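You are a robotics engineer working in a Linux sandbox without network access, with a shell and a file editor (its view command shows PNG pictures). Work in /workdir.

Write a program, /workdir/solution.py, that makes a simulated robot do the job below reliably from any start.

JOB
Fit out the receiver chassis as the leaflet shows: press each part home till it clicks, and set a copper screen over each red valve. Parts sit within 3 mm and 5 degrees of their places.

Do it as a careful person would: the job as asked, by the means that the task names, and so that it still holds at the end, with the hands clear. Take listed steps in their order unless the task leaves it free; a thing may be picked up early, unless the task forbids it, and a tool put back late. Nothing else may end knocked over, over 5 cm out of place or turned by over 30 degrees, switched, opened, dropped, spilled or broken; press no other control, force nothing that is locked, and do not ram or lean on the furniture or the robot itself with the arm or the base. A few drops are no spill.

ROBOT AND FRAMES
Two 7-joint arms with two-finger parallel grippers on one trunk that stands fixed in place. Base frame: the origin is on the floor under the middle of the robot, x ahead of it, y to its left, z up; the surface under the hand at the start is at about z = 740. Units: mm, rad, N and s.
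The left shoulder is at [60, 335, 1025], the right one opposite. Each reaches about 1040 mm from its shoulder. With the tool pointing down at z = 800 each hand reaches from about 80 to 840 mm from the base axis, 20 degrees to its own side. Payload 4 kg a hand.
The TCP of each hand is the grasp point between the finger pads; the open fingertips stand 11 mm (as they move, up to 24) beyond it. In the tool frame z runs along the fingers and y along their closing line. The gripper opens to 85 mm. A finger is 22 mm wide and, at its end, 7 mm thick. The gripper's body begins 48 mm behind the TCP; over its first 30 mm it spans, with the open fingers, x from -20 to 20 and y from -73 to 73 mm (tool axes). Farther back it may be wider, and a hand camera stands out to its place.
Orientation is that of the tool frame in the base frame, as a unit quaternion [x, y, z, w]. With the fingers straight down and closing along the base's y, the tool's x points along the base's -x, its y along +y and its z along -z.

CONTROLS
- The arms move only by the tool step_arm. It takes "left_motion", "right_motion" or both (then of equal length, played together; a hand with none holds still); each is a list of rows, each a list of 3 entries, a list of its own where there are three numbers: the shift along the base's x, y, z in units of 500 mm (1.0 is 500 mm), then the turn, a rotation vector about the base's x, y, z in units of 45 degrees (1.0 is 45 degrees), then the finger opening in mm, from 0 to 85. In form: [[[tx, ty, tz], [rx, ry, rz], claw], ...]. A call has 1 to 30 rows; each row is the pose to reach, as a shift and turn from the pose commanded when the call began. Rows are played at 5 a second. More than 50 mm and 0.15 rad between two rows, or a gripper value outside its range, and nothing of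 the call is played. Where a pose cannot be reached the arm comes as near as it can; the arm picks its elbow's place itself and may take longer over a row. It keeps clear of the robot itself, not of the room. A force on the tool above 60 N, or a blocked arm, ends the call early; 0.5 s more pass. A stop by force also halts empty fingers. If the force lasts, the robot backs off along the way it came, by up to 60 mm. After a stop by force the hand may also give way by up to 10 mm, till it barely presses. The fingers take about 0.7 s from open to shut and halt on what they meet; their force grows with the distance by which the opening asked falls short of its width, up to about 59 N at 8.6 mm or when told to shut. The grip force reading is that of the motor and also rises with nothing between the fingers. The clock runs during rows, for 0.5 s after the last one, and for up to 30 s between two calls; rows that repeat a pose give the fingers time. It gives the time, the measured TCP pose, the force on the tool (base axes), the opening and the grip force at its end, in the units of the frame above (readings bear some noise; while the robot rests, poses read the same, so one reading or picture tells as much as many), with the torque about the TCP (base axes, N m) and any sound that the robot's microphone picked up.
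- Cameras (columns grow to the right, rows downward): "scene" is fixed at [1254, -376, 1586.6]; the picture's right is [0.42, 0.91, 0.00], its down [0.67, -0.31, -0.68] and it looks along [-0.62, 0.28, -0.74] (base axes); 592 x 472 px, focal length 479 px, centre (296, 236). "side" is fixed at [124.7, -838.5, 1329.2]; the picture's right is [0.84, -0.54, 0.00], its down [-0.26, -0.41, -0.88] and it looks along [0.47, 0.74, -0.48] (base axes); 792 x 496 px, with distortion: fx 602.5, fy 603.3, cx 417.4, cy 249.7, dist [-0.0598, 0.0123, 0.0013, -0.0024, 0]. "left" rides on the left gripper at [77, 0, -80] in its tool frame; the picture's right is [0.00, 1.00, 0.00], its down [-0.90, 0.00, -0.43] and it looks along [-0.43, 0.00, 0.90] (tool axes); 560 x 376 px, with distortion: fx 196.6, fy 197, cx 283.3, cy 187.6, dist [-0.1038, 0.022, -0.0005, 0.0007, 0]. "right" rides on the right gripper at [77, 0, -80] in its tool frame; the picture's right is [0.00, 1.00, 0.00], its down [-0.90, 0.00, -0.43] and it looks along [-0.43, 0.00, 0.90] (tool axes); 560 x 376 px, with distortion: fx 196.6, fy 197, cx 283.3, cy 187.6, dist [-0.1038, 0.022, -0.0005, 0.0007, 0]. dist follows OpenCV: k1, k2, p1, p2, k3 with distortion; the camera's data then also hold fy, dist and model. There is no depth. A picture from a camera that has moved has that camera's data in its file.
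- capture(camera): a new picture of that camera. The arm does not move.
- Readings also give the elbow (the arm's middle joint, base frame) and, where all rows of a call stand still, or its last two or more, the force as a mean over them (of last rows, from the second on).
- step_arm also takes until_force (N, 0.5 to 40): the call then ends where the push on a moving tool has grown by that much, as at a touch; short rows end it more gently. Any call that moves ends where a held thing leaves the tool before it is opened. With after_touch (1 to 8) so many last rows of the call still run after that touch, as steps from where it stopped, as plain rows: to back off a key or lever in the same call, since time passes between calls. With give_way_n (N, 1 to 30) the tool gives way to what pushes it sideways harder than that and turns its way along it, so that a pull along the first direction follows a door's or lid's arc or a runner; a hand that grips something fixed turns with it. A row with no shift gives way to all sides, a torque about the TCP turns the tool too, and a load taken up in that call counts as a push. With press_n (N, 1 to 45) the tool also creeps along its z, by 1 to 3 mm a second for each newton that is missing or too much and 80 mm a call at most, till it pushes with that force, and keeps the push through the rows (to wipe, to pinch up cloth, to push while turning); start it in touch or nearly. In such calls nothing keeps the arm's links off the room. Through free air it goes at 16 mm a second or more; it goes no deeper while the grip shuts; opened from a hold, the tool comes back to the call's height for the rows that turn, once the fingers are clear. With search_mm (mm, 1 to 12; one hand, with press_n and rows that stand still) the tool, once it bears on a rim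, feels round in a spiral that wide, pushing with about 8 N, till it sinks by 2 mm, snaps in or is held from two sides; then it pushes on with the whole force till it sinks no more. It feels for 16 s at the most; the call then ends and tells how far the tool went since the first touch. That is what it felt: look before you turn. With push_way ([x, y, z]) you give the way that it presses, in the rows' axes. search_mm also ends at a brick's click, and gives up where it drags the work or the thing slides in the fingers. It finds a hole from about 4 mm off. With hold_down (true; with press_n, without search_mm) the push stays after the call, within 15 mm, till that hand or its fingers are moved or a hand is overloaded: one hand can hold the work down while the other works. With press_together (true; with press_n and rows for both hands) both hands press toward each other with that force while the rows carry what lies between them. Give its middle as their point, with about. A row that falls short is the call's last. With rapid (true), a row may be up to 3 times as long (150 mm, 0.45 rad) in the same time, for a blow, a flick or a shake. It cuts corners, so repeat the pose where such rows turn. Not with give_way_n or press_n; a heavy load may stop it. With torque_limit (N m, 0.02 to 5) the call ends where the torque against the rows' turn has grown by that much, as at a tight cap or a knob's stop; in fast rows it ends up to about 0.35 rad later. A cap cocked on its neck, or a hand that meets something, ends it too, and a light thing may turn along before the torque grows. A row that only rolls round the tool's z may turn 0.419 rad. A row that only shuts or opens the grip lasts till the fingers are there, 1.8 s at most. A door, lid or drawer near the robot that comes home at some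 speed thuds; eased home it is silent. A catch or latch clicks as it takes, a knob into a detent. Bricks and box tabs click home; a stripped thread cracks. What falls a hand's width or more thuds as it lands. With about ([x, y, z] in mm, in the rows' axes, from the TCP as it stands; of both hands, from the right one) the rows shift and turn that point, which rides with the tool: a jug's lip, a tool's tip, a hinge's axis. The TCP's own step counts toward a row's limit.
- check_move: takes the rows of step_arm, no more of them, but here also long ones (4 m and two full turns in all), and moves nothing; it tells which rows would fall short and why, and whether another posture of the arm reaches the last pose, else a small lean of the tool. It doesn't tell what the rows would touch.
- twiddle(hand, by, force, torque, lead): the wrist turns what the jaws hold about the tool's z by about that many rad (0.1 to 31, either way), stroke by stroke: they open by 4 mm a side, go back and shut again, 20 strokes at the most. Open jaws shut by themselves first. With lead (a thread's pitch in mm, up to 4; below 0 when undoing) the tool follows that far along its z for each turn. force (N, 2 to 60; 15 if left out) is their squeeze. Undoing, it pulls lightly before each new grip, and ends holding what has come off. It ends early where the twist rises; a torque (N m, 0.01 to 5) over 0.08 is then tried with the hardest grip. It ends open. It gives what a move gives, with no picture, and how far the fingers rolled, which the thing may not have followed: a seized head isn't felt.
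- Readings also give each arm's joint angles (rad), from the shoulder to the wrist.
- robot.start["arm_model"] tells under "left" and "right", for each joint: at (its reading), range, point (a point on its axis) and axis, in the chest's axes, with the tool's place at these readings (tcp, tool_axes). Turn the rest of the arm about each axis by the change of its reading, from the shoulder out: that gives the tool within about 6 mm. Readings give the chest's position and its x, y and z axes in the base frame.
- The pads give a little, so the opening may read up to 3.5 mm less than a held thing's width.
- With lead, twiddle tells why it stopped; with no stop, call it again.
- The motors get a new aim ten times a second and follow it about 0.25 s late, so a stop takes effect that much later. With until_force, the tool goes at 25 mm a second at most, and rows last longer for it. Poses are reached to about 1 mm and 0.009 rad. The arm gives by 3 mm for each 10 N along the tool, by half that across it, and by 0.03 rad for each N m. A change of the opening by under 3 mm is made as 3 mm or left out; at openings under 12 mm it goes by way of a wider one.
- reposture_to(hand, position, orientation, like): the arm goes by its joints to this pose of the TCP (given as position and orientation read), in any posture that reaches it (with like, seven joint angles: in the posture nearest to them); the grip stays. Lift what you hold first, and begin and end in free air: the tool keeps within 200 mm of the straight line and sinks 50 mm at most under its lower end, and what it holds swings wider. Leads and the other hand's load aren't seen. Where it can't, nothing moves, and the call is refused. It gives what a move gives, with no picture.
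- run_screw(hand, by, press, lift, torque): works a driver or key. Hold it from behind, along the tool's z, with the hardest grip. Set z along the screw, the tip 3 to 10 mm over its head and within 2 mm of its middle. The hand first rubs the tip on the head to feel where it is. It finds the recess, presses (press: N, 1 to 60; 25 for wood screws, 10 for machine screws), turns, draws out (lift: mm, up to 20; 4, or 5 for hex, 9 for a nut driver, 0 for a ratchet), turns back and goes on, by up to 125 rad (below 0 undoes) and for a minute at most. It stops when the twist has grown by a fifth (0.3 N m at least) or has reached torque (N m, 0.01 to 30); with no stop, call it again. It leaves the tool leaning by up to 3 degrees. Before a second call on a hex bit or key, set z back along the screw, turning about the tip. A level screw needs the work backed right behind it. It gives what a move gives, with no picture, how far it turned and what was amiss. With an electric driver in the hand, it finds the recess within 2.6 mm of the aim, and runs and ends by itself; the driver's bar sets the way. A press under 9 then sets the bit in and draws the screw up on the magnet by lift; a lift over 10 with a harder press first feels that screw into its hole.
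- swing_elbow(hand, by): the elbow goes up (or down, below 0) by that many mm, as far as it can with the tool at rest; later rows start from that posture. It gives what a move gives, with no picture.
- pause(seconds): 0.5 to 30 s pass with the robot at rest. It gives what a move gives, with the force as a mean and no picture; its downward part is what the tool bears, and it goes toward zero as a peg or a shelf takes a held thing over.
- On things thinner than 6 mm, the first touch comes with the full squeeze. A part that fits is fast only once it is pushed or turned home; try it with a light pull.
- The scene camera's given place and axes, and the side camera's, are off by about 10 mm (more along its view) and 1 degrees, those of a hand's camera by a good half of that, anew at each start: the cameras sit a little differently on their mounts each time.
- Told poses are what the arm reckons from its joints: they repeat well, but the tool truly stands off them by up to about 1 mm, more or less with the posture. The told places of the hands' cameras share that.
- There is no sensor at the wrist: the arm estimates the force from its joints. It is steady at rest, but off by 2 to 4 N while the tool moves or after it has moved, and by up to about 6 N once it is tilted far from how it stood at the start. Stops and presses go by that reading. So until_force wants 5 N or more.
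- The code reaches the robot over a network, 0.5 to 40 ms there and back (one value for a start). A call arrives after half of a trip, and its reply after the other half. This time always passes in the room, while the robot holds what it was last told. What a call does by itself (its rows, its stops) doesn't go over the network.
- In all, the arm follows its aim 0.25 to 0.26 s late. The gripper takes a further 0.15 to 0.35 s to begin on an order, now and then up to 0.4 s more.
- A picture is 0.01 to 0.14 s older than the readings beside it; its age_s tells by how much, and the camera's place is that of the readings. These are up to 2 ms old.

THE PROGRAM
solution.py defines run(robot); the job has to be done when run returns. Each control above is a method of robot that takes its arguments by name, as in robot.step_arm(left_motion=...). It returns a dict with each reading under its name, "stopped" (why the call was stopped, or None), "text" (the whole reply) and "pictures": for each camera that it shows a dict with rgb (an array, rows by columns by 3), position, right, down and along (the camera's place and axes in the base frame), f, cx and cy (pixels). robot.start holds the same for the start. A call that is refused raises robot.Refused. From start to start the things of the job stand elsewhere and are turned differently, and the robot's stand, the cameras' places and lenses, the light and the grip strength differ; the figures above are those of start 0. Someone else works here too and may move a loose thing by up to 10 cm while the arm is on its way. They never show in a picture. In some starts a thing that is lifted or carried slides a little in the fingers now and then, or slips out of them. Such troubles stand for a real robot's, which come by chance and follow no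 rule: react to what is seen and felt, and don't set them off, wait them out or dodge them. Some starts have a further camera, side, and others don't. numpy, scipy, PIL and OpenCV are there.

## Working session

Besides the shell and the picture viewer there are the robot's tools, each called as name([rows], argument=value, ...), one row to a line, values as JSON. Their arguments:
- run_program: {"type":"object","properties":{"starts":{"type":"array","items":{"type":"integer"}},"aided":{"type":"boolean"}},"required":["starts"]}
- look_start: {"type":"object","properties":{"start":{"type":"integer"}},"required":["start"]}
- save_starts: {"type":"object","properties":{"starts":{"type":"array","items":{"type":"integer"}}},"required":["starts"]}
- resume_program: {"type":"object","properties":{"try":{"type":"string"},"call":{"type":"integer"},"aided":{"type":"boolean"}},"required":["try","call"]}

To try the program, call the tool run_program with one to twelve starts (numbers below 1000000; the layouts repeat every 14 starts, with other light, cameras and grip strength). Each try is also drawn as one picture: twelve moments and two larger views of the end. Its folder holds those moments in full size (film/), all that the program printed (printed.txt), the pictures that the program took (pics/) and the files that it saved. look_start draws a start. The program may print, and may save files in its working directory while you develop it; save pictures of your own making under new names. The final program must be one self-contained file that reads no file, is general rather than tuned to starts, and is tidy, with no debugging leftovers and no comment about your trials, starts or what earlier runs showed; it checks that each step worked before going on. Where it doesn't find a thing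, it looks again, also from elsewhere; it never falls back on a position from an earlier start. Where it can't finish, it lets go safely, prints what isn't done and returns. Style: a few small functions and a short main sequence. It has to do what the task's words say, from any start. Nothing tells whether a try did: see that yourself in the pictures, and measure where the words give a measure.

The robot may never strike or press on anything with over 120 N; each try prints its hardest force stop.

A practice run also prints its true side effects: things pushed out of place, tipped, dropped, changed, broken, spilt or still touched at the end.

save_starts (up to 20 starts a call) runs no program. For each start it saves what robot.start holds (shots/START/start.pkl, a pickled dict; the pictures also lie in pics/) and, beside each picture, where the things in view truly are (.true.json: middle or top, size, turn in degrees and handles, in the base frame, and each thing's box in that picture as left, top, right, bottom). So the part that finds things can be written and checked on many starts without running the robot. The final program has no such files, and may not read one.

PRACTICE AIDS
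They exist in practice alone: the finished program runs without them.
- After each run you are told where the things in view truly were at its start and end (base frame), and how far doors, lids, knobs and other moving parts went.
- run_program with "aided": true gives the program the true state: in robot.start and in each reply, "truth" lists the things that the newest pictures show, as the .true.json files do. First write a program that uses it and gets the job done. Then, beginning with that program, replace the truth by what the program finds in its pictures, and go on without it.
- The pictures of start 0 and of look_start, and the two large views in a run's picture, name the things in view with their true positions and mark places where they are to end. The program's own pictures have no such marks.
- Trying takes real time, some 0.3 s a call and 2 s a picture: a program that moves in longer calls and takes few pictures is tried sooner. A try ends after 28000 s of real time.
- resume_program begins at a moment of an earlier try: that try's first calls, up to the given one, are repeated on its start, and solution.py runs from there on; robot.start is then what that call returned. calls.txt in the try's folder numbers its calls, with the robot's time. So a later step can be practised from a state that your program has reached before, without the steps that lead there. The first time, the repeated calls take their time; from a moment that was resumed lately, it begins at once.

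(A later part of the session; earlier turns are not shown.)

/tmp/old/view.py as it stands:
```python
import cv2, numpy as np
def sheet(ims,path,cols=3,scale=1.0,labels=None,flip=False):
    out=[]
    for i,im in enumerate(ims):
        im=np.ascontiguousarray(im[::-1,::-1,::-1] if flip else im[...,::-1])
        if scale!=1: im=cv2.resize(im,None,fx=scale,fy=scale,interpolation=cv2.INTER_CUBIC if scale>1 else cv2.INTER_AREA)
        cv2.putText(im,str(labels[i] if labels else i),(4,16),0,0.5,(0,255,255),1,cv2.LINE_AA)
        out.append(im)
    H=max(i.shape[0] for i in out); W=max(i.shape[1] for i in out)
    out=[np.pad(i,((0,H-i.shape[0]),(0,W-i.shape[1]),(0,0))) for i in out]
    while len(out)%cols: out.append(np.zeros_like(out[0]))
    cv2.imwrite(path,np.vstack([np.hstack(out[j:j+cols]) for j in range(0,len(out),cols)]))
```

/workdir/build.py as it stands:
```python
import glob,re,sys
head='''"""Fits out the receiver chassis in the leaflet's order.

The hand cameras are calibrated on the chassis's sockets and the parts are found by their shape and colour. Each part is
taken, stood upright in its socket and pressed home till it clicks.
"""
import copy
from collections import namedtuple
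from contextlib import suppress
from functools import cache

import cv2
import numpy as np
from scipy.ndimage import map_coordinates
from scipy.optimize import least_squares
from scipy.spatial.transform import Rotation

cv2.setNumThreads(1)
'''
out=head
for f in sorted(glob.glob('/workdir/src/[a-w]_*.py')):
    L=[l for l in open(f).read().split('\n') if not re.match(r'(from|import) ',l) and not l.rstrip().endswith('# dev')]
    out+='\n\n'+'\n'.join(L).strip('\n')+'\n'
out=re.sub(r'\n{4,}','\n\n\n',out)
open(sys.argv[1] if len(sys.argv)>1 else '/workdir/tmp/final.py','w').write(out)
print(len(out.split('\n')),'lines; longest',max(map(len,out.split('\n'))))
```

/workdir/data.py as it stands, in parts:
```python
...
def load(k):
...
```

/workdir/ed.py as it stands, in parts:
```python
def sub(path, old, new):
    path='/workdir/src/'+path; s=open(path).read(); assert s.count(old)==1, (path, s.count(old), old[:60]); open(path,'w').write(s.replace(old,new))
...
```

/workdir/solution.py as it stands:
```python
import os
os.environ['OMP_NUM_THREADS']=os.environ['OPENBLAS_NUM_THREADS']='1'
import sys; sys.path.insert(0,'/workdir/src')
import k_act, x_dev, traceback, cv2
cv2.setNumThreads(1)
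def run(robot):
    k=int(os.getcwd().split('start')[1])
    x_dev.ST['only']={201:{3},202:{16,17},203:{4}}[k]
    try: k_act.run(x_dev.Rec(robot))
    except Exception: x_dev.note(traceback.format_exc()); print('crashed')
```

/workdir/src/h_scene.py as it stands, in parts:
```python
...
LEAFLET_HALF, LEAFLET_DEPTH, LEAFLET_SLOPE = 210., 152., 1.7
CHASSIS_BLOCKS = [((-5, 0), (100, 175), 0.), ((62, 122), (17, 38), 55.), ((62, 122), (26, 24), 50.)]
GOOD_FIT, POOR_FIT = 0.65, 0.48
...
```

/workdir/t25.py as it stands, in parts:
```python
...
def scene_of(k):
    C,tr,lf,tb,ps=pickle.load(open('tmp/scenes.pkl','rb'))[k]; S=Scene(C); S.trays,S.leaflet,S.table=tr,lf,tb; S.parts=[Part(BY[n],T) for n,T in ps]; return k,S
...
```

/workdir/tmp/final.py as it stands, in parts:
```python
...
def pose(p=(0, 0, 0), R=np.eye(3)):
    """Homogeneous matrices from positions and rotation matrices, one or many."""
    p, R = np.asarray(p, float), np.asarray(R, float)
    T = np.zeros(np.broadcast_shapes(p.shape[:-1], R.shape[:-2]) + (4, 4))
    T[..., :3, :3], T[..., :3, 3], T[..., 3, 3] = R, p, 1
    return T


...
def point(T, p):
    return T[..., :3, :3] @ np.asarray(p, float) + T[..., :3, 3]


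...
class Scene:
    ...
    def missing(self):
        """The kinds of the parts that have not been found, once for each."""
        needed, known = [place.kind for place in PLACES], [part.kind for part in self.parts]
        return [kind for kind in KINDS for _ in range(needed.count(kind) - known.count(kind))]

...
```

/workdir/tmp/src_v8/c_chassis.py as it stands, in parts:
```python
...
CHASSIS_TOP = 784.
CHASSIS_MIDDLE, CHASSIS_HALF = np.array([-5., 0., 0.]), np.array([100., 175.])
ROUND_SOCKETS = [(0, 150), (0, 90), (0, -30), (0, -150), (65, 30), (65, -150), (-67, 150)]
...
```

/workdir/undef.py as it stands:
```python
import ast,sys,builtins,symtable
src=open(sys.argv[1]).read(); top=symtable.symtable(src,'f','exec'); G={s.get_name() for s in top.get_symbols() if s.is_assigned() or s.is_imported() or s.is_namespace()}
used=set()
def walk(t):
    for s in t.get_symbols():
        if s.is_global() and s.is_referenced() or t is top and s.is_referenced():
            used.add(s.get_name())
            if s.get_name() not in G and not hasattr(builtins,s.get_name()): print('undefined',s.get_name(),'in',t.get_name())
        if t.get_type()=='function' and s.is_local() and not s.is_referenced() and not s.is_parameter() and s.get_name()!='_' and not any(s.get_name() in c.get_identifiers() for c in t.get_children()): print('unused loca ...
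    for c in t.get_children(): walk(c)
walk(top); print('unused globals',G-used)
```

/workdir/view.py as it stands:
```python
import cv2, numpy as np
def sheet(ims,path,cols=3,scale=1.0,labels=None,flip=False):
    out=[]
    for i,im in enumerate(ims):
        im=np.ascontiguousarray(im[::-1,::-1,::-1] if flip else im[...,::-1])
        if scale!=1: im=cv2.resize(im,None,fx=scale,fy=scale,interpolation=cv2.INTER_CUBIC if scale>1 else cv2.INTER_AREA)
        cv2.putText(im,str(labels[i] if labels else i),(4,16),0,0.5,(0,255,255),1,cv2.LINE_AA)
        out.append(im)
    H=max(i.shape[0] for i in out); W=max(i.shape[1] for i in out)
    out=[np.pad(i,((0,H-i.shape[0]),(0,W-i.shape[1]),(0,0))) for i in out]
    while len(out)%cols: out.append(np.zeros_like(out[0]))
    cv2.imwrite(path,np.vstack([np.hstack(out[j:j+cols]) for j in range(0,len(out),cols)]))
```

View /workdir/tmp/a.png

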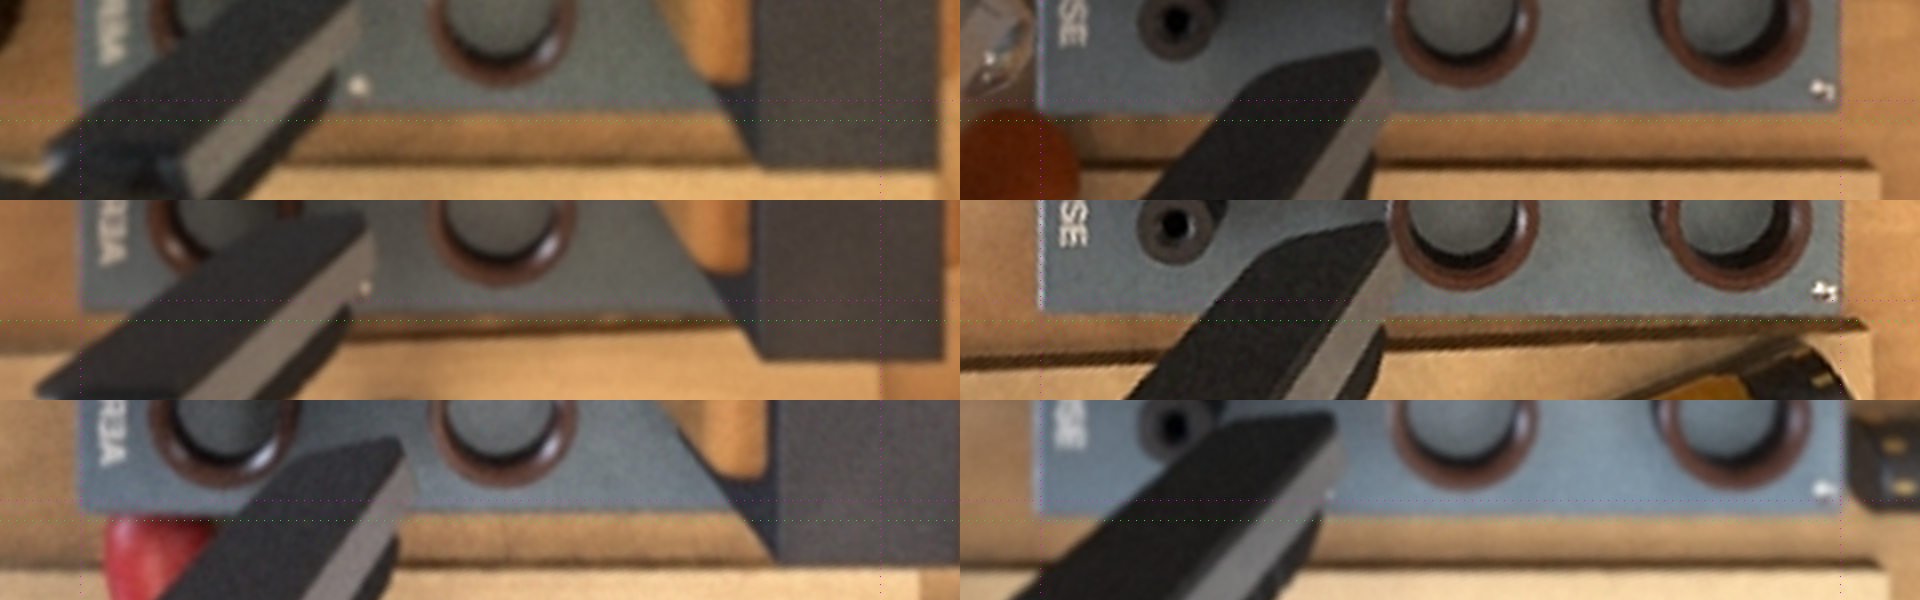

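```bash
cd /workdir && export OMP_NUM_THREADS=1 OPENBLAS_NUM_THREADS=1 && cp -r src tmp/src_v9 && python - <<'E'
from ed import *
sub('c_chassis.py',"np.array([100., 175.])","np.array([100., 178.5])")
sub('h_scene.py',"CHASSIS_BLOCKS = [((-5, 0), (100, 175), 0.),","CHASSIS_BLOCKS = [(CHASSIS_MIDDLE[:2], CHASSIS_HALF, 0.),")
E
cat t8.py; cat t25.py; cat src/i_plan.py
```

```text
from t7 import *
from h_scene import *
ORDER=[RED,RED,GREEN,BLUE,CAPACITOR,CAPACITOR,GOLD,SCREEN,SCREEN,CAN,CAN,CLEAR,CLEAR,LARGE_KNOB,SMALL_KNOB,SMALL_KNOB,LAMP,FUSE]
def one(k):
    V,C,truth=prep(k); t0=time.time(); S=Scene(C); S.chart(V); t1=time.time(); msg=''; R=[]
    for kind in ORDER:
        p=S.find(kind,V)
        if p is None: msg+=f' [no {kind.name}]'; continue
        S.parts.append(p)
        ts=[t for t in truth if NAMES.get(t['name'],t['name'])==kind.name]; e=np.zeros(3); dt=0
        if ts:
            t=min(ts,key=lambda t:norm(t['centre']-p.middle)); e=p.middle-t['centre']; tilt=np.degrees(np.arccos(p.pose[2,2])); dt=abs(tilt-t['tilt'])
            if kind in(SCREEN,CAPACITOR): dt=min(dt,abs(180-tilt-t['tilt']))
            if norm(e)>3.5 or dt>6: msg+=f' [{kind.name} {norm(e):.0f}mm {dt:.0f}deg q{p.fit:.2f}]'
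        R.append((kind.name,p.pose,e,dt,p.fit,draw(S.best_views(V,p.corners,[p])[-1],kind,p.pose)))
    M=mosaic(V,C,744,res=2.); 
    def px(P): L=apply(inv(C),P); return np.c_[(700-L[:,1])/2,(420-L[:,0])/2].round().astype(np.int32)
    cv2.polylines(M,[px(np.c_[S.table[:,0],np.full(len(S.table),740)])],True,(0,255,0))
    for side,T in S.trays.items():
        cv2.polylines(M,[px(apply(T,np.array([[1,1,0],[1,-1,0],[-1,-1,0],[-1,1,0]])*[150,110,0]))],True,(255,0,0))
        for x,y,r in TRAY_RINGS[side]: cv2.circle(M,tuple(map(int,px(apply(T,[[x,y,0]]))[0])),r//2,(255,0,0))
    if S.leaflet is not None: cv2.polylines(M,[px(apply(S.leaflet,[[0,210,0],[0,-210,0]]))],True,(255,0,255))
    print(k,f'{t1-t0:.0f}s {time.time()-t1:.0f}s',msg,flush=True)
    return k,R,M,(S.chassis,S.trays,S.leaflet,S.table)
if __name__=='__main__':
    from multiprocessing import Pool; import collections
    ks=[int(a) for a in sys.argv[1:]] or KS
    with Pool(2) as P: A=P.map(one,ks,1)
    pickle.dump(A,open('tmp/fits.pkl','wb'))
    sheet([a[2] for a in A[:12]],'tmp/b.png',3,labels=ks)
    E=collections.defaultdict(list)
    for a in A:
        for r in a[1]: E[r[0]].append(r)
    out=[]
    for n,l in E.items():
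        e=np.array([[norm(r[2]),r[2][2],r[2]@r[1][:3,2],r[3],r[4]] for r in l]); print(f'{n:14s}',len(l),'err,z,axial,tilt,q',np.median(e,0),'minq',e[:,4].min().round(2))
        l.sort(key=lambda r:r[4]); out+=[r[5] for r in (l*9)[:6]+(l*2)[-2:]]
    sheet(out,'tmp/a.png',16,labels=['']*200)
# kinematic dry run of the whole job on recorded scenes
from rv import *
import k_act,j_look,e_motion,x_dev,time
class Robot:
    Refused=KeyError
    def __init__(s): s.j={'left':np.array([-0.073,0.251,-0.62,1.466,0.145,1.47,2.595]),'right':np.array([-0.52,0.382,-1.255,1.518,0.363,1.503,2.403])}; s.w={'left':85,'right':85}; s.t=0; s.track=[]
    def reply(s):
        r={'stopped':None}
        for h,j in s.j.items():
            T=forward(h,j); r.update({h+'_position':T[:3,3],h+'_orientation':Rotation.from_matrix(T[:3,:3]).as_quat(),h+'_joint angles':j,h+'_wrist_force':np.zeros(3),h+'_grip_width':s.w[h]})
        return r
    @property
    def start(s): return dict(s.reply(),pictures={h:dict(rgb=np.zeros((4,4,3)),position=point(forward(h,j),[77,0,-80]),along=forward(h,j)[:3,:3]@[-.43,0,.9],right=forward(h,j)[:3,1],f=1,cx=1,cy=1) for h,j in s.j.items()})
    def step_arm(s,**k):
        h='left' if 'left_motion' in k else 'right'; T0=forward(h,s.j[h])
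        for sh,tw,c in k[h+'_motion']:
            s.j[h]=polish(h,pose(T0[:3,3]+500*np.array(sh),turn(np.array(tw)*np.pi/4)@T0[:3,:3]),s.j[h]); s.w[h]=c; s.t+=.2; s.track.append((s.t,forward(h,s.j[h])))
        s.t+=.55; return s.reply()
    def reposture_to(s,hand,position,orientation,like):
        e=polish(hand,pose(position,Rotation.from_quat(orientation).as_matrix()),np.array(like)); n=int(np.abs(e-s.j[hand]).max()/.337/.2)+1
        for T in forward(hand,np.linspace(s.j[hand],e,n+1)[1:]): s.t+=.2; s.track.append((s.t,T))
        s.j[hand]=e; s.t+=.55; return s.reply()
def one(name):
    S=scene_of(name)[1]; R=Robot(); arms={h:Arm(R,h) for h in SIDE}; out=[]; log=[]
    for h,a in arms.items(): a.wood=0 if norm(shoulder(h)-S.chassis[:3,3])<900 else None
    k_act.see=lambda arm:None; k_act.look_closely=lambda s,p,T,v:T; k_act.holding=lambda a,m:a.claw<m.width; k_act.print=lambda *a:None; k_act.inspect=lambda *a:None
    def near(arms,scene,spot):
        for p in scene.parts: p.fit=.8
    j_look.look_near=near; k_act.look_everywhere=lambda *a:None
    def insert(arm,tool,place): arm.move(tool,step=10); arm.clicked=True; return True
    k_act.insert=insert; k_act.note=lambda *a:log.append(a); e_motion.note=k_act.note
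    def carry2(arm,scene,move,goal):
        n,t,c=len(R.track),R.t,time.time(); g=carry(arm,scene,move,goal)
        P=np.array([T@inv(move.grasp) for _,T in R.track[n:]]); mid=P[:,:3,3]+P[:,:3,:3]@move.part.kind.middle
        d=scene.inland(mid); h=move.part.kind.lowest(P)-scene.support(mid)
        out.append((R.t-t,time.time()-c,h.mean(),h.max(),(np.clip((100-d)/60,0,2)*h/50).sum()*.2,scene.inland(g[:3,3]),d.min()-d[0],move.cost)); return g
    k_act.carry=carry2
    Arm.loaded=property(lambda a:a.claw<a.held); Arm.held=0
    def grip2(arm,scene,move): grip(arm,scene,move)
    def release2(arm,scene,part): arm.move(claw=2*part.kind.radius+9); release(arm,scene,part)
    k_act.release=release2
    for place in PLACES: fill(arms,S,place)
    o=np.array(out); L=[a[0] for a in log]
    print(name if isinstance(name,str) else name[0],'moves',len(o),'high',L.count('  HIGH ROUTE'),'mishap',[str(a[1]) for a in log if 'MISHAP' in a[0]],'nomove',[a[1] for a in log if a[0]=='NO MOVE'],'legs',np.mean([a[1] for a in log if a[0]=='  skim'] or [0]).round(1),
      f't {o[:,0].mean():.1f} cpu {o[:,1].mean():.1f} h {o[:,2].mean():.0f} max {o[:,3].mean():.0f} edge {o[:,4].sum():.1f} rest {o[:,5].min():.0f} out {o[:,6].min():.0f} cost {np.sort(o[:,7])[-3:]}',flush=True)
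def scene_of(k):
    C,tr,lf,tb,ps=pickle.load(open('tmp/scenes.pkl','rb'))[k]; S=Scene(C); S.trays,S.leaflet,S.table=tr,lf,tb; S.parts=[Part(BY[n],T) for n,T in ps]; return k,S
if __name__=='__main__':
    if 'old' in sys.argv: k_act.skim=lambda *a:None
    from multiprocessing import Pool
    with Pool(2) as P: P.map(one,sys.argv[1].split(','),1)
from h_scene import *
from collections import namedtuple
from functools import cache

# ------------------------------------------------------------------ planning
# A grasp is the tool's pose in the part's frame.

FINGER_GAP, BACK_OFF = 4.5, 45.
Move = namedtuple('Move', 'cost hand part start grasp width goal')


@cache
def side_grasps(kind):
    """Grasps across the part's widest stretch, their costs, and the width that the fingers meet."""
    zone, step = kind.grip_zone, 2.5 if kind.length < 40 else 5.
    angle, side, across, height = grid(np.radians(np.arange(0, 151, 15)), [-1, 1], np.arange(-7.5, 15, 2.5),
                                       np.arange(zone[0] - 5, zone[-1] + 5, step)).T
    tips = pose(np.c_[across, 0 * across, height], turn_y(np.pi - angle) @ turn_z((side > 0) * np.pi))
    x, _, z = np.moveaxis(apply(inv(tips), zone[:, None] * UP), -1, 0)
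    covered = (np.abs(x) < 9) & (z < -2) & (z > -30)
    length = covered.sum(1)
    depth, off_centre = (np.where(covered, value, 0).sum(1) / np.maximum(length, 1) for value in (-z, np.abs(x)))
    cost = 2 * np.maximum(1 - length / min(22, len(zone)), 0) + np.maximum(9 - depth, 0) * 0.1 + np.maximum(off_centre - 4, 0) * 0.15
    grasps, balls = tips @ pose(-fingertip(2 * kind.radius) * UP), gripper_balls(2 * kind.radius)
    body = balls[balls[:, 2] < -25]
    x, y, z = np.moveaxis(apply(grasps, body[:, :3]), -1, 0)
    gap = (np.max([-x - kind.radius, np.abs(y) - kind.radius, z - kind.length], 0) - body[:, 3]).min(1)
    keep = (length >= min(12, 0.45 * len(zone))) & ((angle > 0) | (side > 0)) & (gap > 0)
    return grasps[keep], cost[keep], 2 * kind.radius


@cache
def end_grasps(kind):
    """Grasps by the two ends, which only serve to lay a part elsewhere."""
    side, dip, across = grid([-1, 1], [3, 4.5, 6, 9], [-5, 0, 5]).T
    R = axes([1, 0, 0], np.outer(side, [0, 1, 0]))
    tools = pose(np.c_[dip - fingertip(min(kind.length, 80)), across, 0 * dip] + kind.middle, R)
    return tools, 3 + (9 - dip) * 0.15 + np.abs(across) * 0.1, kind.length


def rolls(kind, T):
    """The part's frame turned about its axis in the ways that make no difference to it."""
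    if kind.square:
        return T @ pose(R=turn_z(np.arange(4) * np.pi / 2))
    angles = np.arange(0, 360, 15) if abs(T[2, 2]) > 0.6 else [0, -8, 8, -16, 16, -30, 30]
    return pose(T[:3, 3], axes(T[:3, 2], [1e-3, 0, -1]) @ turn_z(np.radians(angles)))


def backed(tool):
    return tool @ pose(-BACK_OFF * UP)


def hover_height(kind, T, prisms):
    """How far to lift a part so that it is clear of its neighbours."""
    prisms = np.array(prisms)
    near = prisms[(distances(point(T, kind.middle), prisms) < kind.length / 2 + 30) & (prisms[:, 7] == 0)]
    return max(60., near[near[:, 6] < 1000, 6].max(initial=0) + 20 - kind.lowest(T))


def way_costs(hand, kind, T, grasps, width, prisms, least_gap=1.5):
    """For each grasp and each roll of a part in the pose T, how hard it is to have the hand there (inf: impossible)."""
    tools = rolls(kind, T) @ grasps[:, None]
    cost = np.full(tools.shape[:2], np.inf)
    fit = (tools[..., 2, 2] < -0.35) & (np.abs(tools[..., 2, 1]) < 0.55)
    if fit.any():
        cost[fit] = postures(hand, tools[fit], hover_height(kind, T, prisms))[1].min(1) + 3 * tools[fit, 2, 1] ** 2
    balls = gripper_balls(width + 2 * FINGER_GAP)
    balls += np.where(balls[:, 2:3] < -15, [0, 0, 0, 2], [0, 0, 0.7, 0])
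    for shift in (0, BACK_OFF):
        fit = cost < np.inf
        if fit.any():
            gap = clearance(tools[fit] @ pose(-shift * UP), balls, prisms, 8.)
            cost[fit] += np.where(gap < least_gap, np.inf, np.maximum(7 - gap, 0) ** 2 * 0.06)
    return cost


def snag_costs(snags, tools):
    """A grasp like one in which the fingers met something is dear, and after two such it is ruled out."""
    count = sum((norm(point(tools, 20 * UP) - point(snag, 20 * UP)) < 15) & (np.abs(tools[..., :3, 1] @ snag[:3, 1]) > 0.9) for snag in snags)
    return np.where(count < 2, 2. * count, np.inf)


def takes(hands, scene, part, family, least_gap):
    """For each hand (and each end of a screen), the more promising grasps of a family with their costs and rolls."""
    kind, found = part.kind, []
    grasps, weakness, width = family(kind)
    for hand in hands if width + 2 * FINGER_GAP <= 85 else []:
        for T in [part.pose] + [part.pose @ end_over_end(kind)] * (kind is SCREEN):
            cost = way_costs(hand, kind, T, grasps, width, scene.obstacles(part, hand), least_gap)
            cost += snag_costs(scene.snags, rolls(kind, T) @ grasps[:, None])
            roll, cost = cost.argmin(1), cost.min(1) + weakness + RANDOM.random(len(cost)) * scene.setbacks
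            order = np.argsort(cost)[:np.isfinite(cost).sum()]
            slants = grasps[order, 2, :3].round(3) @ [1, 10, 100]
            if len(order):
                k = np.concatenate([order[slants == slant][:6] for slant in set(slants)])
                found.append((cost[k], hand, rolls(kind, T)[roll[k]], grasps[k], width))
    return found


def cheapest(options, scene, part, goal):
    """The best move that begins with one of the takes and ends with the part at the goal; None if there is none."""
    moves = []
    for cost, hand, starts, grasps, width in options:
        cost = cost + way_costs(hand, part.kind, goal, grasps, width, scene.obstacles(part, hand)).min(1)
        cost += np.arccos(-grasps[:, 2, 2]) ** 2 * (goal[2, 2] > 0.9) + 0.3 * (hand != scene.busy_hand)
        k = cost.argmin()
        moves.append(Move(cost[k], hand, part, starts[k], grasps[k], width, goal))
    return min((move for move in moves if move.cost < np.inf), key=lambda move: move.cost, default=None)


def direct(options, scene, part, goal):
    """The best move to a part's place; it is dear if the part had better be set down properly first."""
    move = cheapest(options, scene, part, goal)
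    return move and move._replace(cost=move.cost + 6 * part.askew)


def edge_cost(scene, spots):
    """A part that is dropped near the table's edge may roll off it."""
    return np.maximum(160 - scene.inland(spots), 0) / 30


def resting_poses(hands, scene, part, toward):
    """Poses on free, flat spots from which the part is likely to be taken with ease, the best first."""
    kind, prisms, poses = part.kind, np.array(scene.obstacles(part)), []
    may_lie = kind not in UPRIGHT_ONLY or part.pose[2, 2] < (0.9 if kind is CAN else -0.3)
    spots = apply(scene.chassis, grid(np.arange(-170, 260, 15), np.arange(-600, 601, 15), [0]))
    spots[:, 2] = scene.support(spots)
    room = distances(spots + 3 * UP, prisms[1:]) + 1e3 * (prisms[1:, 6] < spots[:, 2:] + 1)
    room = np.min([room.min(1), scene.inland(spots) - 35, np.abs(scene.tray_edge(spots))], 0)
    for hand in hands:
        reaches = [norm(spots[:, :2] - shoulder(each)[:2]) for each in (hand, min(hands, key=lambda h: norm(shoulder(h) - part.middle)))]
        cost = (np.abs(reaches[0] - 560) / 150 + np.maximum(reaches[1] - 640, 0) / 40 + norm(shoulder(hand) - toward) / 200
                + np.maximum(kind.length / 2 + 30 - room, 0) / 6 + norm(spots - part.middle) / 400 + edge_cost(scene, spots))
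        cost[(room < kind.length / 2 + 3) | (norm(spots - part.middle) < 40)] = np.inf
        for _ in range(3):
            spot, value = spots[cost.argmin()], cost.min()
            cost[norm(spots - spot) < 80] = np.inf
            back = heading(shoulder(hand) - spot)
            turns = [turn_z(back + yaw) @ turn_y(np.pi / 2) for yaw in (0, 0.7, -0.7) if may_lie]
            for k, R in enumerate([turn_z(back)] * (kind not in (LAMP, FUSE)) + turns):
                T = pose(spot, R) @ pose(-kind.middle)
                poses.append((value + 0.2 * k, raised(T, spot[2] - kind.lowest(T))))
    return [T for value, T in sorted(poses, key=lambda entry: entry[0]) if value < np.inf]


def detour(hands, scene, part, goal, options):
    """A move to a resting pose from which the part can go on to the goal, if there is a goal."""
    best = None
    for T in resting_poses(hands, scene, part, part.middle if goal is None else goal[:3, 3]) if options else []:
        move = cheapest(options, scene, part, T)
        if move and goal is not None:
            here, part.pose = part.pose, T
            onward = direct(takes(hands, scene, part, side_grasps, 1.5), scene, part, goal)
            part.pose, move = here, move._replace(cost=max(move.cost, onward.cost if onward else 50) + 1.5 + edge_cost(scene, T[:3, 3]) / 2)
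        if move and (best is None or move.cost < best.cost - 0.3):
            best = move
        if best and best.cost < min(option[0].min() for option in options) + 3.5:
            break
    return best


def next_move(hands, scene, parts, goal):
    """The next move to get one of the parts to the goal (None: out of the way): that itself, a detour, or clearing a neighbour."""
    for least_gap in (1.5, -1.5, -5):
        options = {part: takes(hands, scene, part, side_grasps, least_gap) for part in parts}
        moves = [direct(options[part], scene, part, goal) for part in parts if goal is not None]
        if all(move is None or move.cost > 4.5 for move in moves):
            for part in parts if scene.detours < 3 else []:
                moves.append(detour(hands, scene, part, goal, options[part] + takes(hands, scene, part, end_grasps, least_gap)))
        if not any(moves):
            for other in sorted(scene.loose(), key=lambda other: norm(other.middle - parts[0].middle))[1:3]:
                if norm(other.middle - parts[0].middle) < 90 and scene.detours < 5:
                    moves.append(detour(hands, scene, other, None, takes(hands, scene, other, side_grasps, least_gap)))
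        if any(moves):
            return min(filter(None, moves), key=lambda move: move.cost)
    return None
```

```bash
cd /workdir && export OMP_NUM_THREADS=1 OPENBLAS_NUM_THREADS=1; python -c "
import pickle; d=pickle.load(open('tmp/scenes.pkl','rb')); print(list(d))"; (timeout 1500 python t8.py > tmp/t8.out 2>&1; echo done >> tmp/t8.out) & sleep 560; cat tmp/t8.out
```

```text
['100', '101', '102', '103', '104', '105', '106', '107', '108', '109', '110', '111', '112', '113', '115', '116', '117', '118', '119', '120', '121', '122', '123', '125']
100 1s 37s  [large knob 3mm 8deg q0.80]
101 1s 44s 
103 1s 46s  [no small knob]
102 1s 58s 
105 1s 44s  [no lamp]
104 1s 61s 
106 1s 47s 
107 1s 56s 
108 1s 43s  [capacitor 6mm 9deg q0.73]
109 1s 45s 
110 1s 40s 
111 1s 55s 
red valve      24 err,z,axial,tilt,q [1.06 0.26 0.33 0.   0.82] minq 0.74
green coil     12 err,z,axial,tilt,q [ 0.78 -0.08 -0.21  0.    0.78] minq 0.73
blue coil      12 err,z,axial,tilt,q [ 0.77 -0.05 -0.17  0.    0.82] minq 0.77
capacitor      24 err,z,axial,tilt,q [ 0.94 -0.02 -0.22  0.    0.73] minq 0.56
gold valve     12 err,z,axial,tilt,q [1.32 0.33 0.63 0.   0.79] minq 0.7
copper screen  24 err,z,axial,tilt,q [ 0.89 -0.04 -0.04  0.    0.85] minq 0.72
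square can     24 err,z,axial,tilt,q [ 0.79 -0.5  -0.5   0.    0.65] minq 0.54
clear valve    24 err,z,axial,tilt,q [1.14 0.39 0.69 0.   0.7 ] minq 0.52
large knob     12 err,z,axial,tilt,q [0.91 0.06 0.06 0.   0.89] minq 0.8
small knob     23 err,z,axial,tilt,q [0.78 0.02 0.02 0.   0.86] minq 0.76
lamp           11 err,z,axial,tilt,q [0.   0.   0.   0.   0.73] minq 0.6
fuse           12 err,z,axial,tilt,q [0.   0.   0.   0.   0.72] minq 0.61
done
```

```bash
cd /workdir && export OMP_NUM_THREADS=1 OPENBLAS_NUM_THREADS=1 && sed -i 's/def grip2(arm,scene,move): grip(arm,scene,move)//' t25.py && timeout 560 python t25.py 100,101,102,103,104,105,106,107,108,109,110,111,112,113 2>&1 | tail -30
```

```text
101 moves 19 high 0 mishap [] nomove [] legs 6.3 t 10.4 cpu 0.7 h 57 max 92 edge 0.5 rest 157 out -130 cost [3.6 5.4 5.9]
100 moves 18 high 0 mishap [] nomove ['small knob', 'small knob', 'small knob', 'capacitor', 'capacitor', 'capacitor'] legs 5.7 t 9.4 cpu 0.7 h 55 max 90 edge 1.2 rest 157 out -186 cost [5.2 6.4 6.7]
102 moves 23 high 0 mishap [] nomove [] legs 5.5 t 9.7 cpu 0.6 h 51 max 84 edge 1.1 rest 95 out -217 cost [ 5.7  6.5 11. ]
103 moves 22 high 0 mishap [] nomove [] legs 6.0 t 9.7 cpu 0.7 h 56 max 90 edge 1.8 rest 129 out -184 cost [5.2 5.6 6.7]
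104 moves 19 high 1 mishap [] nomove ['lamp', 'lamp', 'lamp'] legs 5.4 t 8.6 cpu 0.8 h 57 max 90 edge 3.0 rest 157 out -123 cost [3.2 3.5 3.9]
105 moves 22 high 1 mishap [] nomove [] legs 5.5 t 9.8 cpu 0.8 h 57 max 88 edge 7.2 rest 157 out -136 cost [5.6 6.1 8.1]
106 moves 23 high 0 mishap [] nomove [] legs 5.8 t 10.3 cpu 0.7 h 54 max 89 edge 0.6 rest 114 out -193 cost [4.3 5.4 6.9]
107 moves 25 high 0 mishap [] nomove [] legs 5.0 t 8.9 cpu 0.7 h 54 max 84 edge 2.1 rest 148 out -148 cost [4.  5.5 5.6]
108 moves 21 high 1 mishap [] nomove ['fuse', 'fuse', 'fuse'] legs 5.0 t 8.4 cpu 0.8 h 55 max 89 edge 5.4 rest 157 out -127 cost [3.9 5.2 6.7]
109 moves 23 high 1 mishap [] nomove [] legs 6.0 t 9.8 cpu 0.8 h 59 max 93 edge 1.7 rest 129 out -202 cost [5.  5.5 6.4]
110 moves 23 high 0 mishap [] nomove [] legs 5.5 t 10.1 cpu 0.7 h 56 max 86 edge 0.9 rest 110 out -154 cost [5.7 6.7 8.2]
111 moves 21 high 0 mishap [] nomove [] legs 5.0 t 8.8 cpu 0.7 h 55 max 85 edge 0.5 rest 157 out -146 cost [4.  5.4 6.9]
112 moves 23 high 0 mishap [] nomove [] legs 5.3 t 9.7 cpu 0.7 h 54 max 85 edge 0.2 rest 157 out -184 cost [5.5 5.9 7. ]
113 moves 22 high 0 mishap [] nomove [] legs 5.7 t 9.7 cpu 0.7 h 52 max 85 edge 0.4 rest 157 out -140 cost [4.1 5.4 6.9]
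```

```bash
cd /workdir && export OMP_NUM_THREADS=1 OPENBLAS_NUM_THREADS=1 && python - <<'E'
from t25 import *
for k in ['100','104','108']:
    S=scene_of(k)[1]; print(k,[m.name for m in S.missing()])
    for p in S.parts:
        if p.kind.name in {'100':('small knob','capacitor'),'104':('lamp',),'108':('fuse',)}[k]: print('  ',p.kind.name,point(inv(S.chassis),p.middle),S.chassis[:3,:3].T@p.pose[:3,2]*10)
E
```

```text
100 ['capacitor', 'small knob']
   capacitor [  49.3 -333.8  -21. ] [ 2.8  9.6 -0. ]
   small knob [ 118.7 -235.1  -25. ] [-0.  0. 10.]
104 ['lamp']
108 ['fuse']
```

```bash
cd /workdir && export OMP_NUM_THREADS=1 OPENBLAS_NUM_THREADS=1 && python build.py solution.py && cp solution.py tmp/cand2.py && cp -r src tmp/src_v10 && python undef.py solution.py | grep -v "unused local"; wc -l solution.py; head -30 solution.py; grep -n "dev\b\|note(\|keep(" solution.py
```

```text
2007 lines; longest 142
unused globals {'run'}
2006 solution.py
"""Fits out the receiver chassis in the leaflet's order.

The hand cameras are calibrated on the chassis's sockets and the parts are found by their shape and colour. Each part is
taken, stood upright in its socket and pressed home till it clicks.
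"""
import copy
from collections import namedtuple
from contextlib import suppress
from functools import cache

import cv2
import numpy as np
from scipy.ndimage import map_coordinates
from scipy.optimize import least_squares
from scipy.spatial.transform import Rotation

cv2.setNumThreads(1)


# ---------------------------------------------------------------- geometry

UP = np.array([0., 0., 1.])
TABLE = 740.


def dot(a, b):
    return np.einsum('...i,...i', a, b)


def norm(v):
```

run_program(starts=[205,206,207,208])

```text
start 205: the program ran to its end; ended at 1368 s after 805 calls; force stops 0; side effects: none; picture: runs/026_start205/film.png
truly, at the start (base frame, mm): copper screen middle [468.0, 452.0, 777.0], turned 16.0 degrees; copper screen middle [579.0, -531.0, 777.0], turned 98.0 degrees; green coil middle [478.0, 115.0, 755.0], turned -30.0 degrees; blue coil middle [569.0, 260.0, 763.0], turned 56.0 degrees; red valve middle [642.0, 461.0, 755.0], turned -171.0 degrees; red valve middle [639.0, 201.0, 790.0], turned -90.0 degrees; gold valve middle [684.0, -548.0, 755.0], turned 148.0 degrees; clear valve middle [711.0, 223.0, 764.0], turned -158.0 degrees; clear valve middle [770.0, -358.0, 763.0], turned 163.0 degrees; square filter can middle [639.0, 276.0, 782.0], turned -90.0 degrees; square filter can middle [630.0, -367.0, 782.0], turned -93.0 degrees; smoothing capacitor middle [451.0, -202.0, 755.0], turned -138.0 degrees; smoothing capacitor middle [501.0, -540.0, 755.0], turned -5.0 degrees; large knob middle [449.0, 23.0, 751.0], turned 72.0 degrees; small knob middle [491.0, 216.0, 759.0], turned -50.0 degrees; small knob middle [868.0, -468.0, 751.0], turned 77.0 degrees
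truly, at the end (base frame, mm): copper screen middle [642.0, 39.0, 821.0], turned 60.0 degrees; copper screen middle [641.0, -81.0, 821.0], turned 82.0 degrees; green coil middle [642.0, 100.0, 818.0], turned -81.0 degrees; blue coil middle [575.0, 100.0, 818.0], turned -154.0 degrees; red valve middle [642.0, -80.0, 826.0], turned -167.0 degrees; red valve middle [642.0, 40.0, 826.0], turned -104.0 degrees; gold valve middle [642.0, -200.0, 823.0], turned -91.0 degrees; clear valve middle [708.0, -20.0, 830.0], turned 115.0 degrees; clear valve middle [707.0, -200.0, 830.0], turned -106.0 degrees; square filter can middle [642.0, -140.0, 818.0], turned -90.0 degrees; square filter can middle [642.0, -20.0, 818.0], turned -90.0 degrees; smoothing capacitor middle [707.0, -80.0, 815.0], turned -170.0 degrees; smoothing capacitor middle [707.0, -140.0, 815.0], turned -173.0 degrees; large knob middle [575.0, 28.0, 798.0], turned 71.0 degrees; small knob middle [575.0, -40.0, 798.0], turned -155.0 degrees; small knob middle [575.0, -96.0, 798.0], turned 90.0 degrees
All parts are fitted.

start 206: the program ran to its end; ended at 1321 s after 785 calls; force stops 0; side effects: none; picture: runs/026_start206/film.png
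truly, at the start (base frame, mm): copper screen middle [650.0, 536.0, 777.0], turned 160.0 degrees; copper screen middle [839.0, -198.0, 761.0], turned 95.0 degrees; green coil middle [527.0, 309.0, 763.0], turned 140.0 degrees; blue coil middle [446.0, 403.0, 755.0], turned 179.0 degrees; red valve middle [426.0, 309.0, 755.0], turned 119.0 degrees; red valve middle [627.0, 300.0, 790.0], turned -90.0 degrees; gold valve middle [587.0, -169.0, 763.0], turned 0.0 degrees; clear valve middle [544.0, 552.0, 755.0], turned 146.0 degrees; clear valve middle [533.0, -461.0, 755.0], turned -26.0 degrees; square filter can middle [627.0, 375.0, 782.0], turned -90.0 degrees; square filter can middle [627.0, -275.0, 782.0], turned -90.0 degrees; smoothing capacitor middle [720.0, -409.0, 759.0], turned -145.0 degrees; smoothing capacitor middle [777.0, -377.0, 762.0], turned 0.0 degrees; large knob middle [785.0, 462.0, 756.0], turned -67.0 degrees; small knob middle [483.0, 203.0, 751.0], turned -58.0 degrees; small knob middle [461.0, 0.0, 751.0], turned -3.0 degrees
truly, at the end (base frame, mm): copper screen middle [641.0, 140.0, 821.0], turned 168.0 degrees; copper screen middle [643.0, 20.0, 821.0], turned -87.0 degrees; green coil middle [642.0, 200.0, 818.0], turned 100.0 degrees; blue coil middle [575.0, 200.0, 818.0], turned -142.0 degrees; red valve middle [642.0, 20.0, 826.0], turned -90.0 degrees; red valve middle [642.0, 140.0, 826.0], turned -87.0 degrees; gold valve middle [642.0, -100.0, 823.0], turned -165.0 degrees; clear valve middle [707.0, -101.0, 830.0], turned 90.0 degrees; clear valve middle [707.0, 80.0, 830.0], turned -96.0 degrees; square filter can middle [642.0, -40.0, 818.0], turned -90.0 degrees; square filter can middle [642.0, 80.0, 818.0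], turned 0.0 degrees; smoothing capacitor middle [707.0, 20.0, 815.0], turned -111.0 degrees; smoothing capacitor middle [707.0, -40.0, 815.0], turned -169.0 degrees; large knob middle [575.0, 128.0, 798.0], turned -147.0 degrees; small knob middle [575.0, 60.0, 798.0], turned -42.0 degrees; small knob middle [575.0, 4.0, 798.0], turned -3.0 degrees
All parts are fitted.

start 207: the program ran to its end; ended at 1598 s after 952 calls; force stops 0; side effects: none; picture: runs/026_start207/film.png
truly, at the start (base frame, mm): copper screen middle [698.0, 326.0, 785.0], turned -52.0 degrees; copper screen middle [817.0, -112.0, 777.0], turned -30.0 degrees; green coil middle [799.0, 157.0, 755.0], turned -101.0 degrees; blue coil middle [792.0, 508.0, 755.0], turned 2.0 degrees; red valve middle [765.0, 384.0, 763.0], turned 97.0 degrees; red valve middle [627.0, 300.0, 790.0], turned -90.0 degrees; gold valve middle [493.0, -143.0, 758.0], turned -178.0 degrees; clear valve middle [605.0, 536.0, 755.0], turned -168.0 degrees; clear valve middle [807.0, -199.0, 758.0], turned 0.0 degrees; square filter can middle [627.0, 375.0, 782.0], turned -90.0 degrees; square filter can middle [627.0, -275.0, 782.0], turned -90.0 degrees; smoothing capacitor middle [482.0, -202.0, 763.0], turned 63.0 degrees; smoothing capacitor middle [583.0, -272.0, 763.0], turned -23.0 degrees; large knob middle [497.0, 551.0, 751.0], turned 102.0 degrees; small knob middle [493.0, 212.0, 751.0], turned 122.0 degrees; small knob middle [464.0, -80.0, 751.0], turned -153.0 degrees
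truly, at the end (base frame, mm): copper screen middle [642.0, 140.0, 821.0], turned -82.0 degrees; copper screen middle [641.0, 20.0, 821.0], turned -27.0 degrees; green coil middle [642.0, 200.0, 818.0], turned 89.0 degrees; blue coil middle [575.0, 200.0, 818.0], turned -90.0 degrees; red valve middle [642.0, 20.0, 826.0], turned 159.0 degrees; red valve middle [642.0, 140.0, 826.0], turned -104.0 degrees; gold valve middle [642.0, -100.0, 823.0], turned -155.0 degrees; clear valve middle [707.0, -100.0, 830.0], turned -171.0 degrees; clear valve middle [707.0, 80.0, 830.0], turned 150.0 degrees; square filter can middle [642.0, -40.0, 818.0], turned -90.0 degrees; square filter can middle [642.0, 80.0, 818.0], turned -90.0 degrees; smoothing capacitor middle [707.0, 20.0, 815.0], turned 162.0 degrees; smoothing capacitor middle [707.0, -40.0, 815.0], turned -75.0 degrees; large knob middle [575.0, 128.0, 798.0], turned 89.0 degrees; small knob middle [575.0, 60.0, 798.0], turned 60.0 degrees; small knob middle [575.0, 4.0, 798.0], turned -137.0 degrees
capacitor: the part did not go in
All parts are fitted.

start 208: the program ran to its end; ended at 1205 s after 714 calls; force stops 0; side effects: none; picture: runs/026_start208/film.png
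truly, at the start (base frame, mm): copper screen middle [315.0, 807.0, 785.0], turned 154.0 degrees; copper screen middle [299.0, 417.0, 777.0], turned 139.0 degrees; green coil middle [262.0, 878.0, 763.0], turned 7.0 degrees; blue coil middle [191.0, 834.0, 763.0], turned -13.0 degrees; red valve middle [439.0, 757.0, 755.0], turned -7.0 degrees; red valve middle [217.0, 730.0, 790.0], turned -42.0 degrees; gold valve middle [679.0, 546.0, 755.0], turned -31.0 degrees; clear valve middle [14.0, 891.0, 755.0], turned -50.0 degrees; clear valve middle [508.0, 335.0, 763.0], turned -85.0 degrees; square filter can middle [161.0, 780.0, 782.0], turned -42.0 degrees; square filter can middle [638.0, 320.0, 782.0], turned -45.0 degrees; smoothing capacitor middle [649.0, 446.0, 763.0], turned -22.0 degrees; smoothing capacitor middle [467.0, 228.0, 755.0], turned -9.0 degrees; large knob middle [218.0, 1013.0, 751.0], turned -134.0 degrees; small knob middle [151.0, 660.0, 759.0], turned -159.0 degrees; small knob middle [638.0, 118.0, 751.0], turned -14.0 degrees
truly, at the end (base frame, mm): copper screen middle [355.0, 623.0, 821.0], turned 141.0 degrees; copper screen middle [440.0, 539.0, 821.0], turned -162.0 degrees; green coil middle [312.0, 666.0, 818.0], turned 179.0 degrees; blue coil middle [265.0, 619.0, 818.0], turned 132.0 degrees; red valve middle [440.0, 538.0, 826.0], turned 121.0 degrees; red valve middle [355.0, 623.0, 826.0], turned -104.0 degrees; gold valve middle [524.0, 454.0, 823.0], turned -80.0 degrees; clear valve middle [570.0, 500.0, 830.0], turned 95.0 degrees; clear valve middle [443.0, 627.0, 830.0], turned 134.0 degrees; square filter can middle [482.0, 496.0, 818.0], turned -45.0 degrees; square filter can middle [397.0, 581.0, 818.0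], turned -45.0 degrees; smoothing capacitor middle [486.0, 585.0, 815.0], turned 77.0 degrees; smoothing capacitor middle [528.0, 542.0, 815.0], turned -75.0 degrees; large knob middle [316.0, 568.0, 798.0], turned -73.0 degrees; small knob middle [404.0, 480.0, 798.0], turned -174.0 degrees; small knob middle [364.0, 520.0, 798.0], turned 16.0 degrees
All parts are fitted.
```

```bash
cd /workdir && export OMP_NUM_THREADS=1 OPENBLAS_NUM_THREADS=1 && cat fin.py && timeout 300 python fin.py '026_*'
```

```text
# python fin.py RUNGLOB : last inspection pictures and end views of runs
import sys,glob,cv2,numpy as np
from view import sheet
ims=[];lab=[]
for d in sorted(sum([glob.glob('runs/'+g) for g in sys.argv[1:]],[])):
    F=sorted(glob.glob(d+'/pics/*.png'),key=lambda f:int(f.split('/')[-1].split('_')[0])); G=sorted(glob.glob(d+'/film/*'))
    for f in F[-3:]:
        im=cv2.imread(f)[...,::-1]; ims.append(cv2.resize(im[20:290,110:450],(408,324),interpolation=cv2.INTER_CUBIC)); lab.append(d[-3:]+' '+f.split('/')[-1][:-4])
sheet(ims,'tmp/a.png',3,labels=lab)
```

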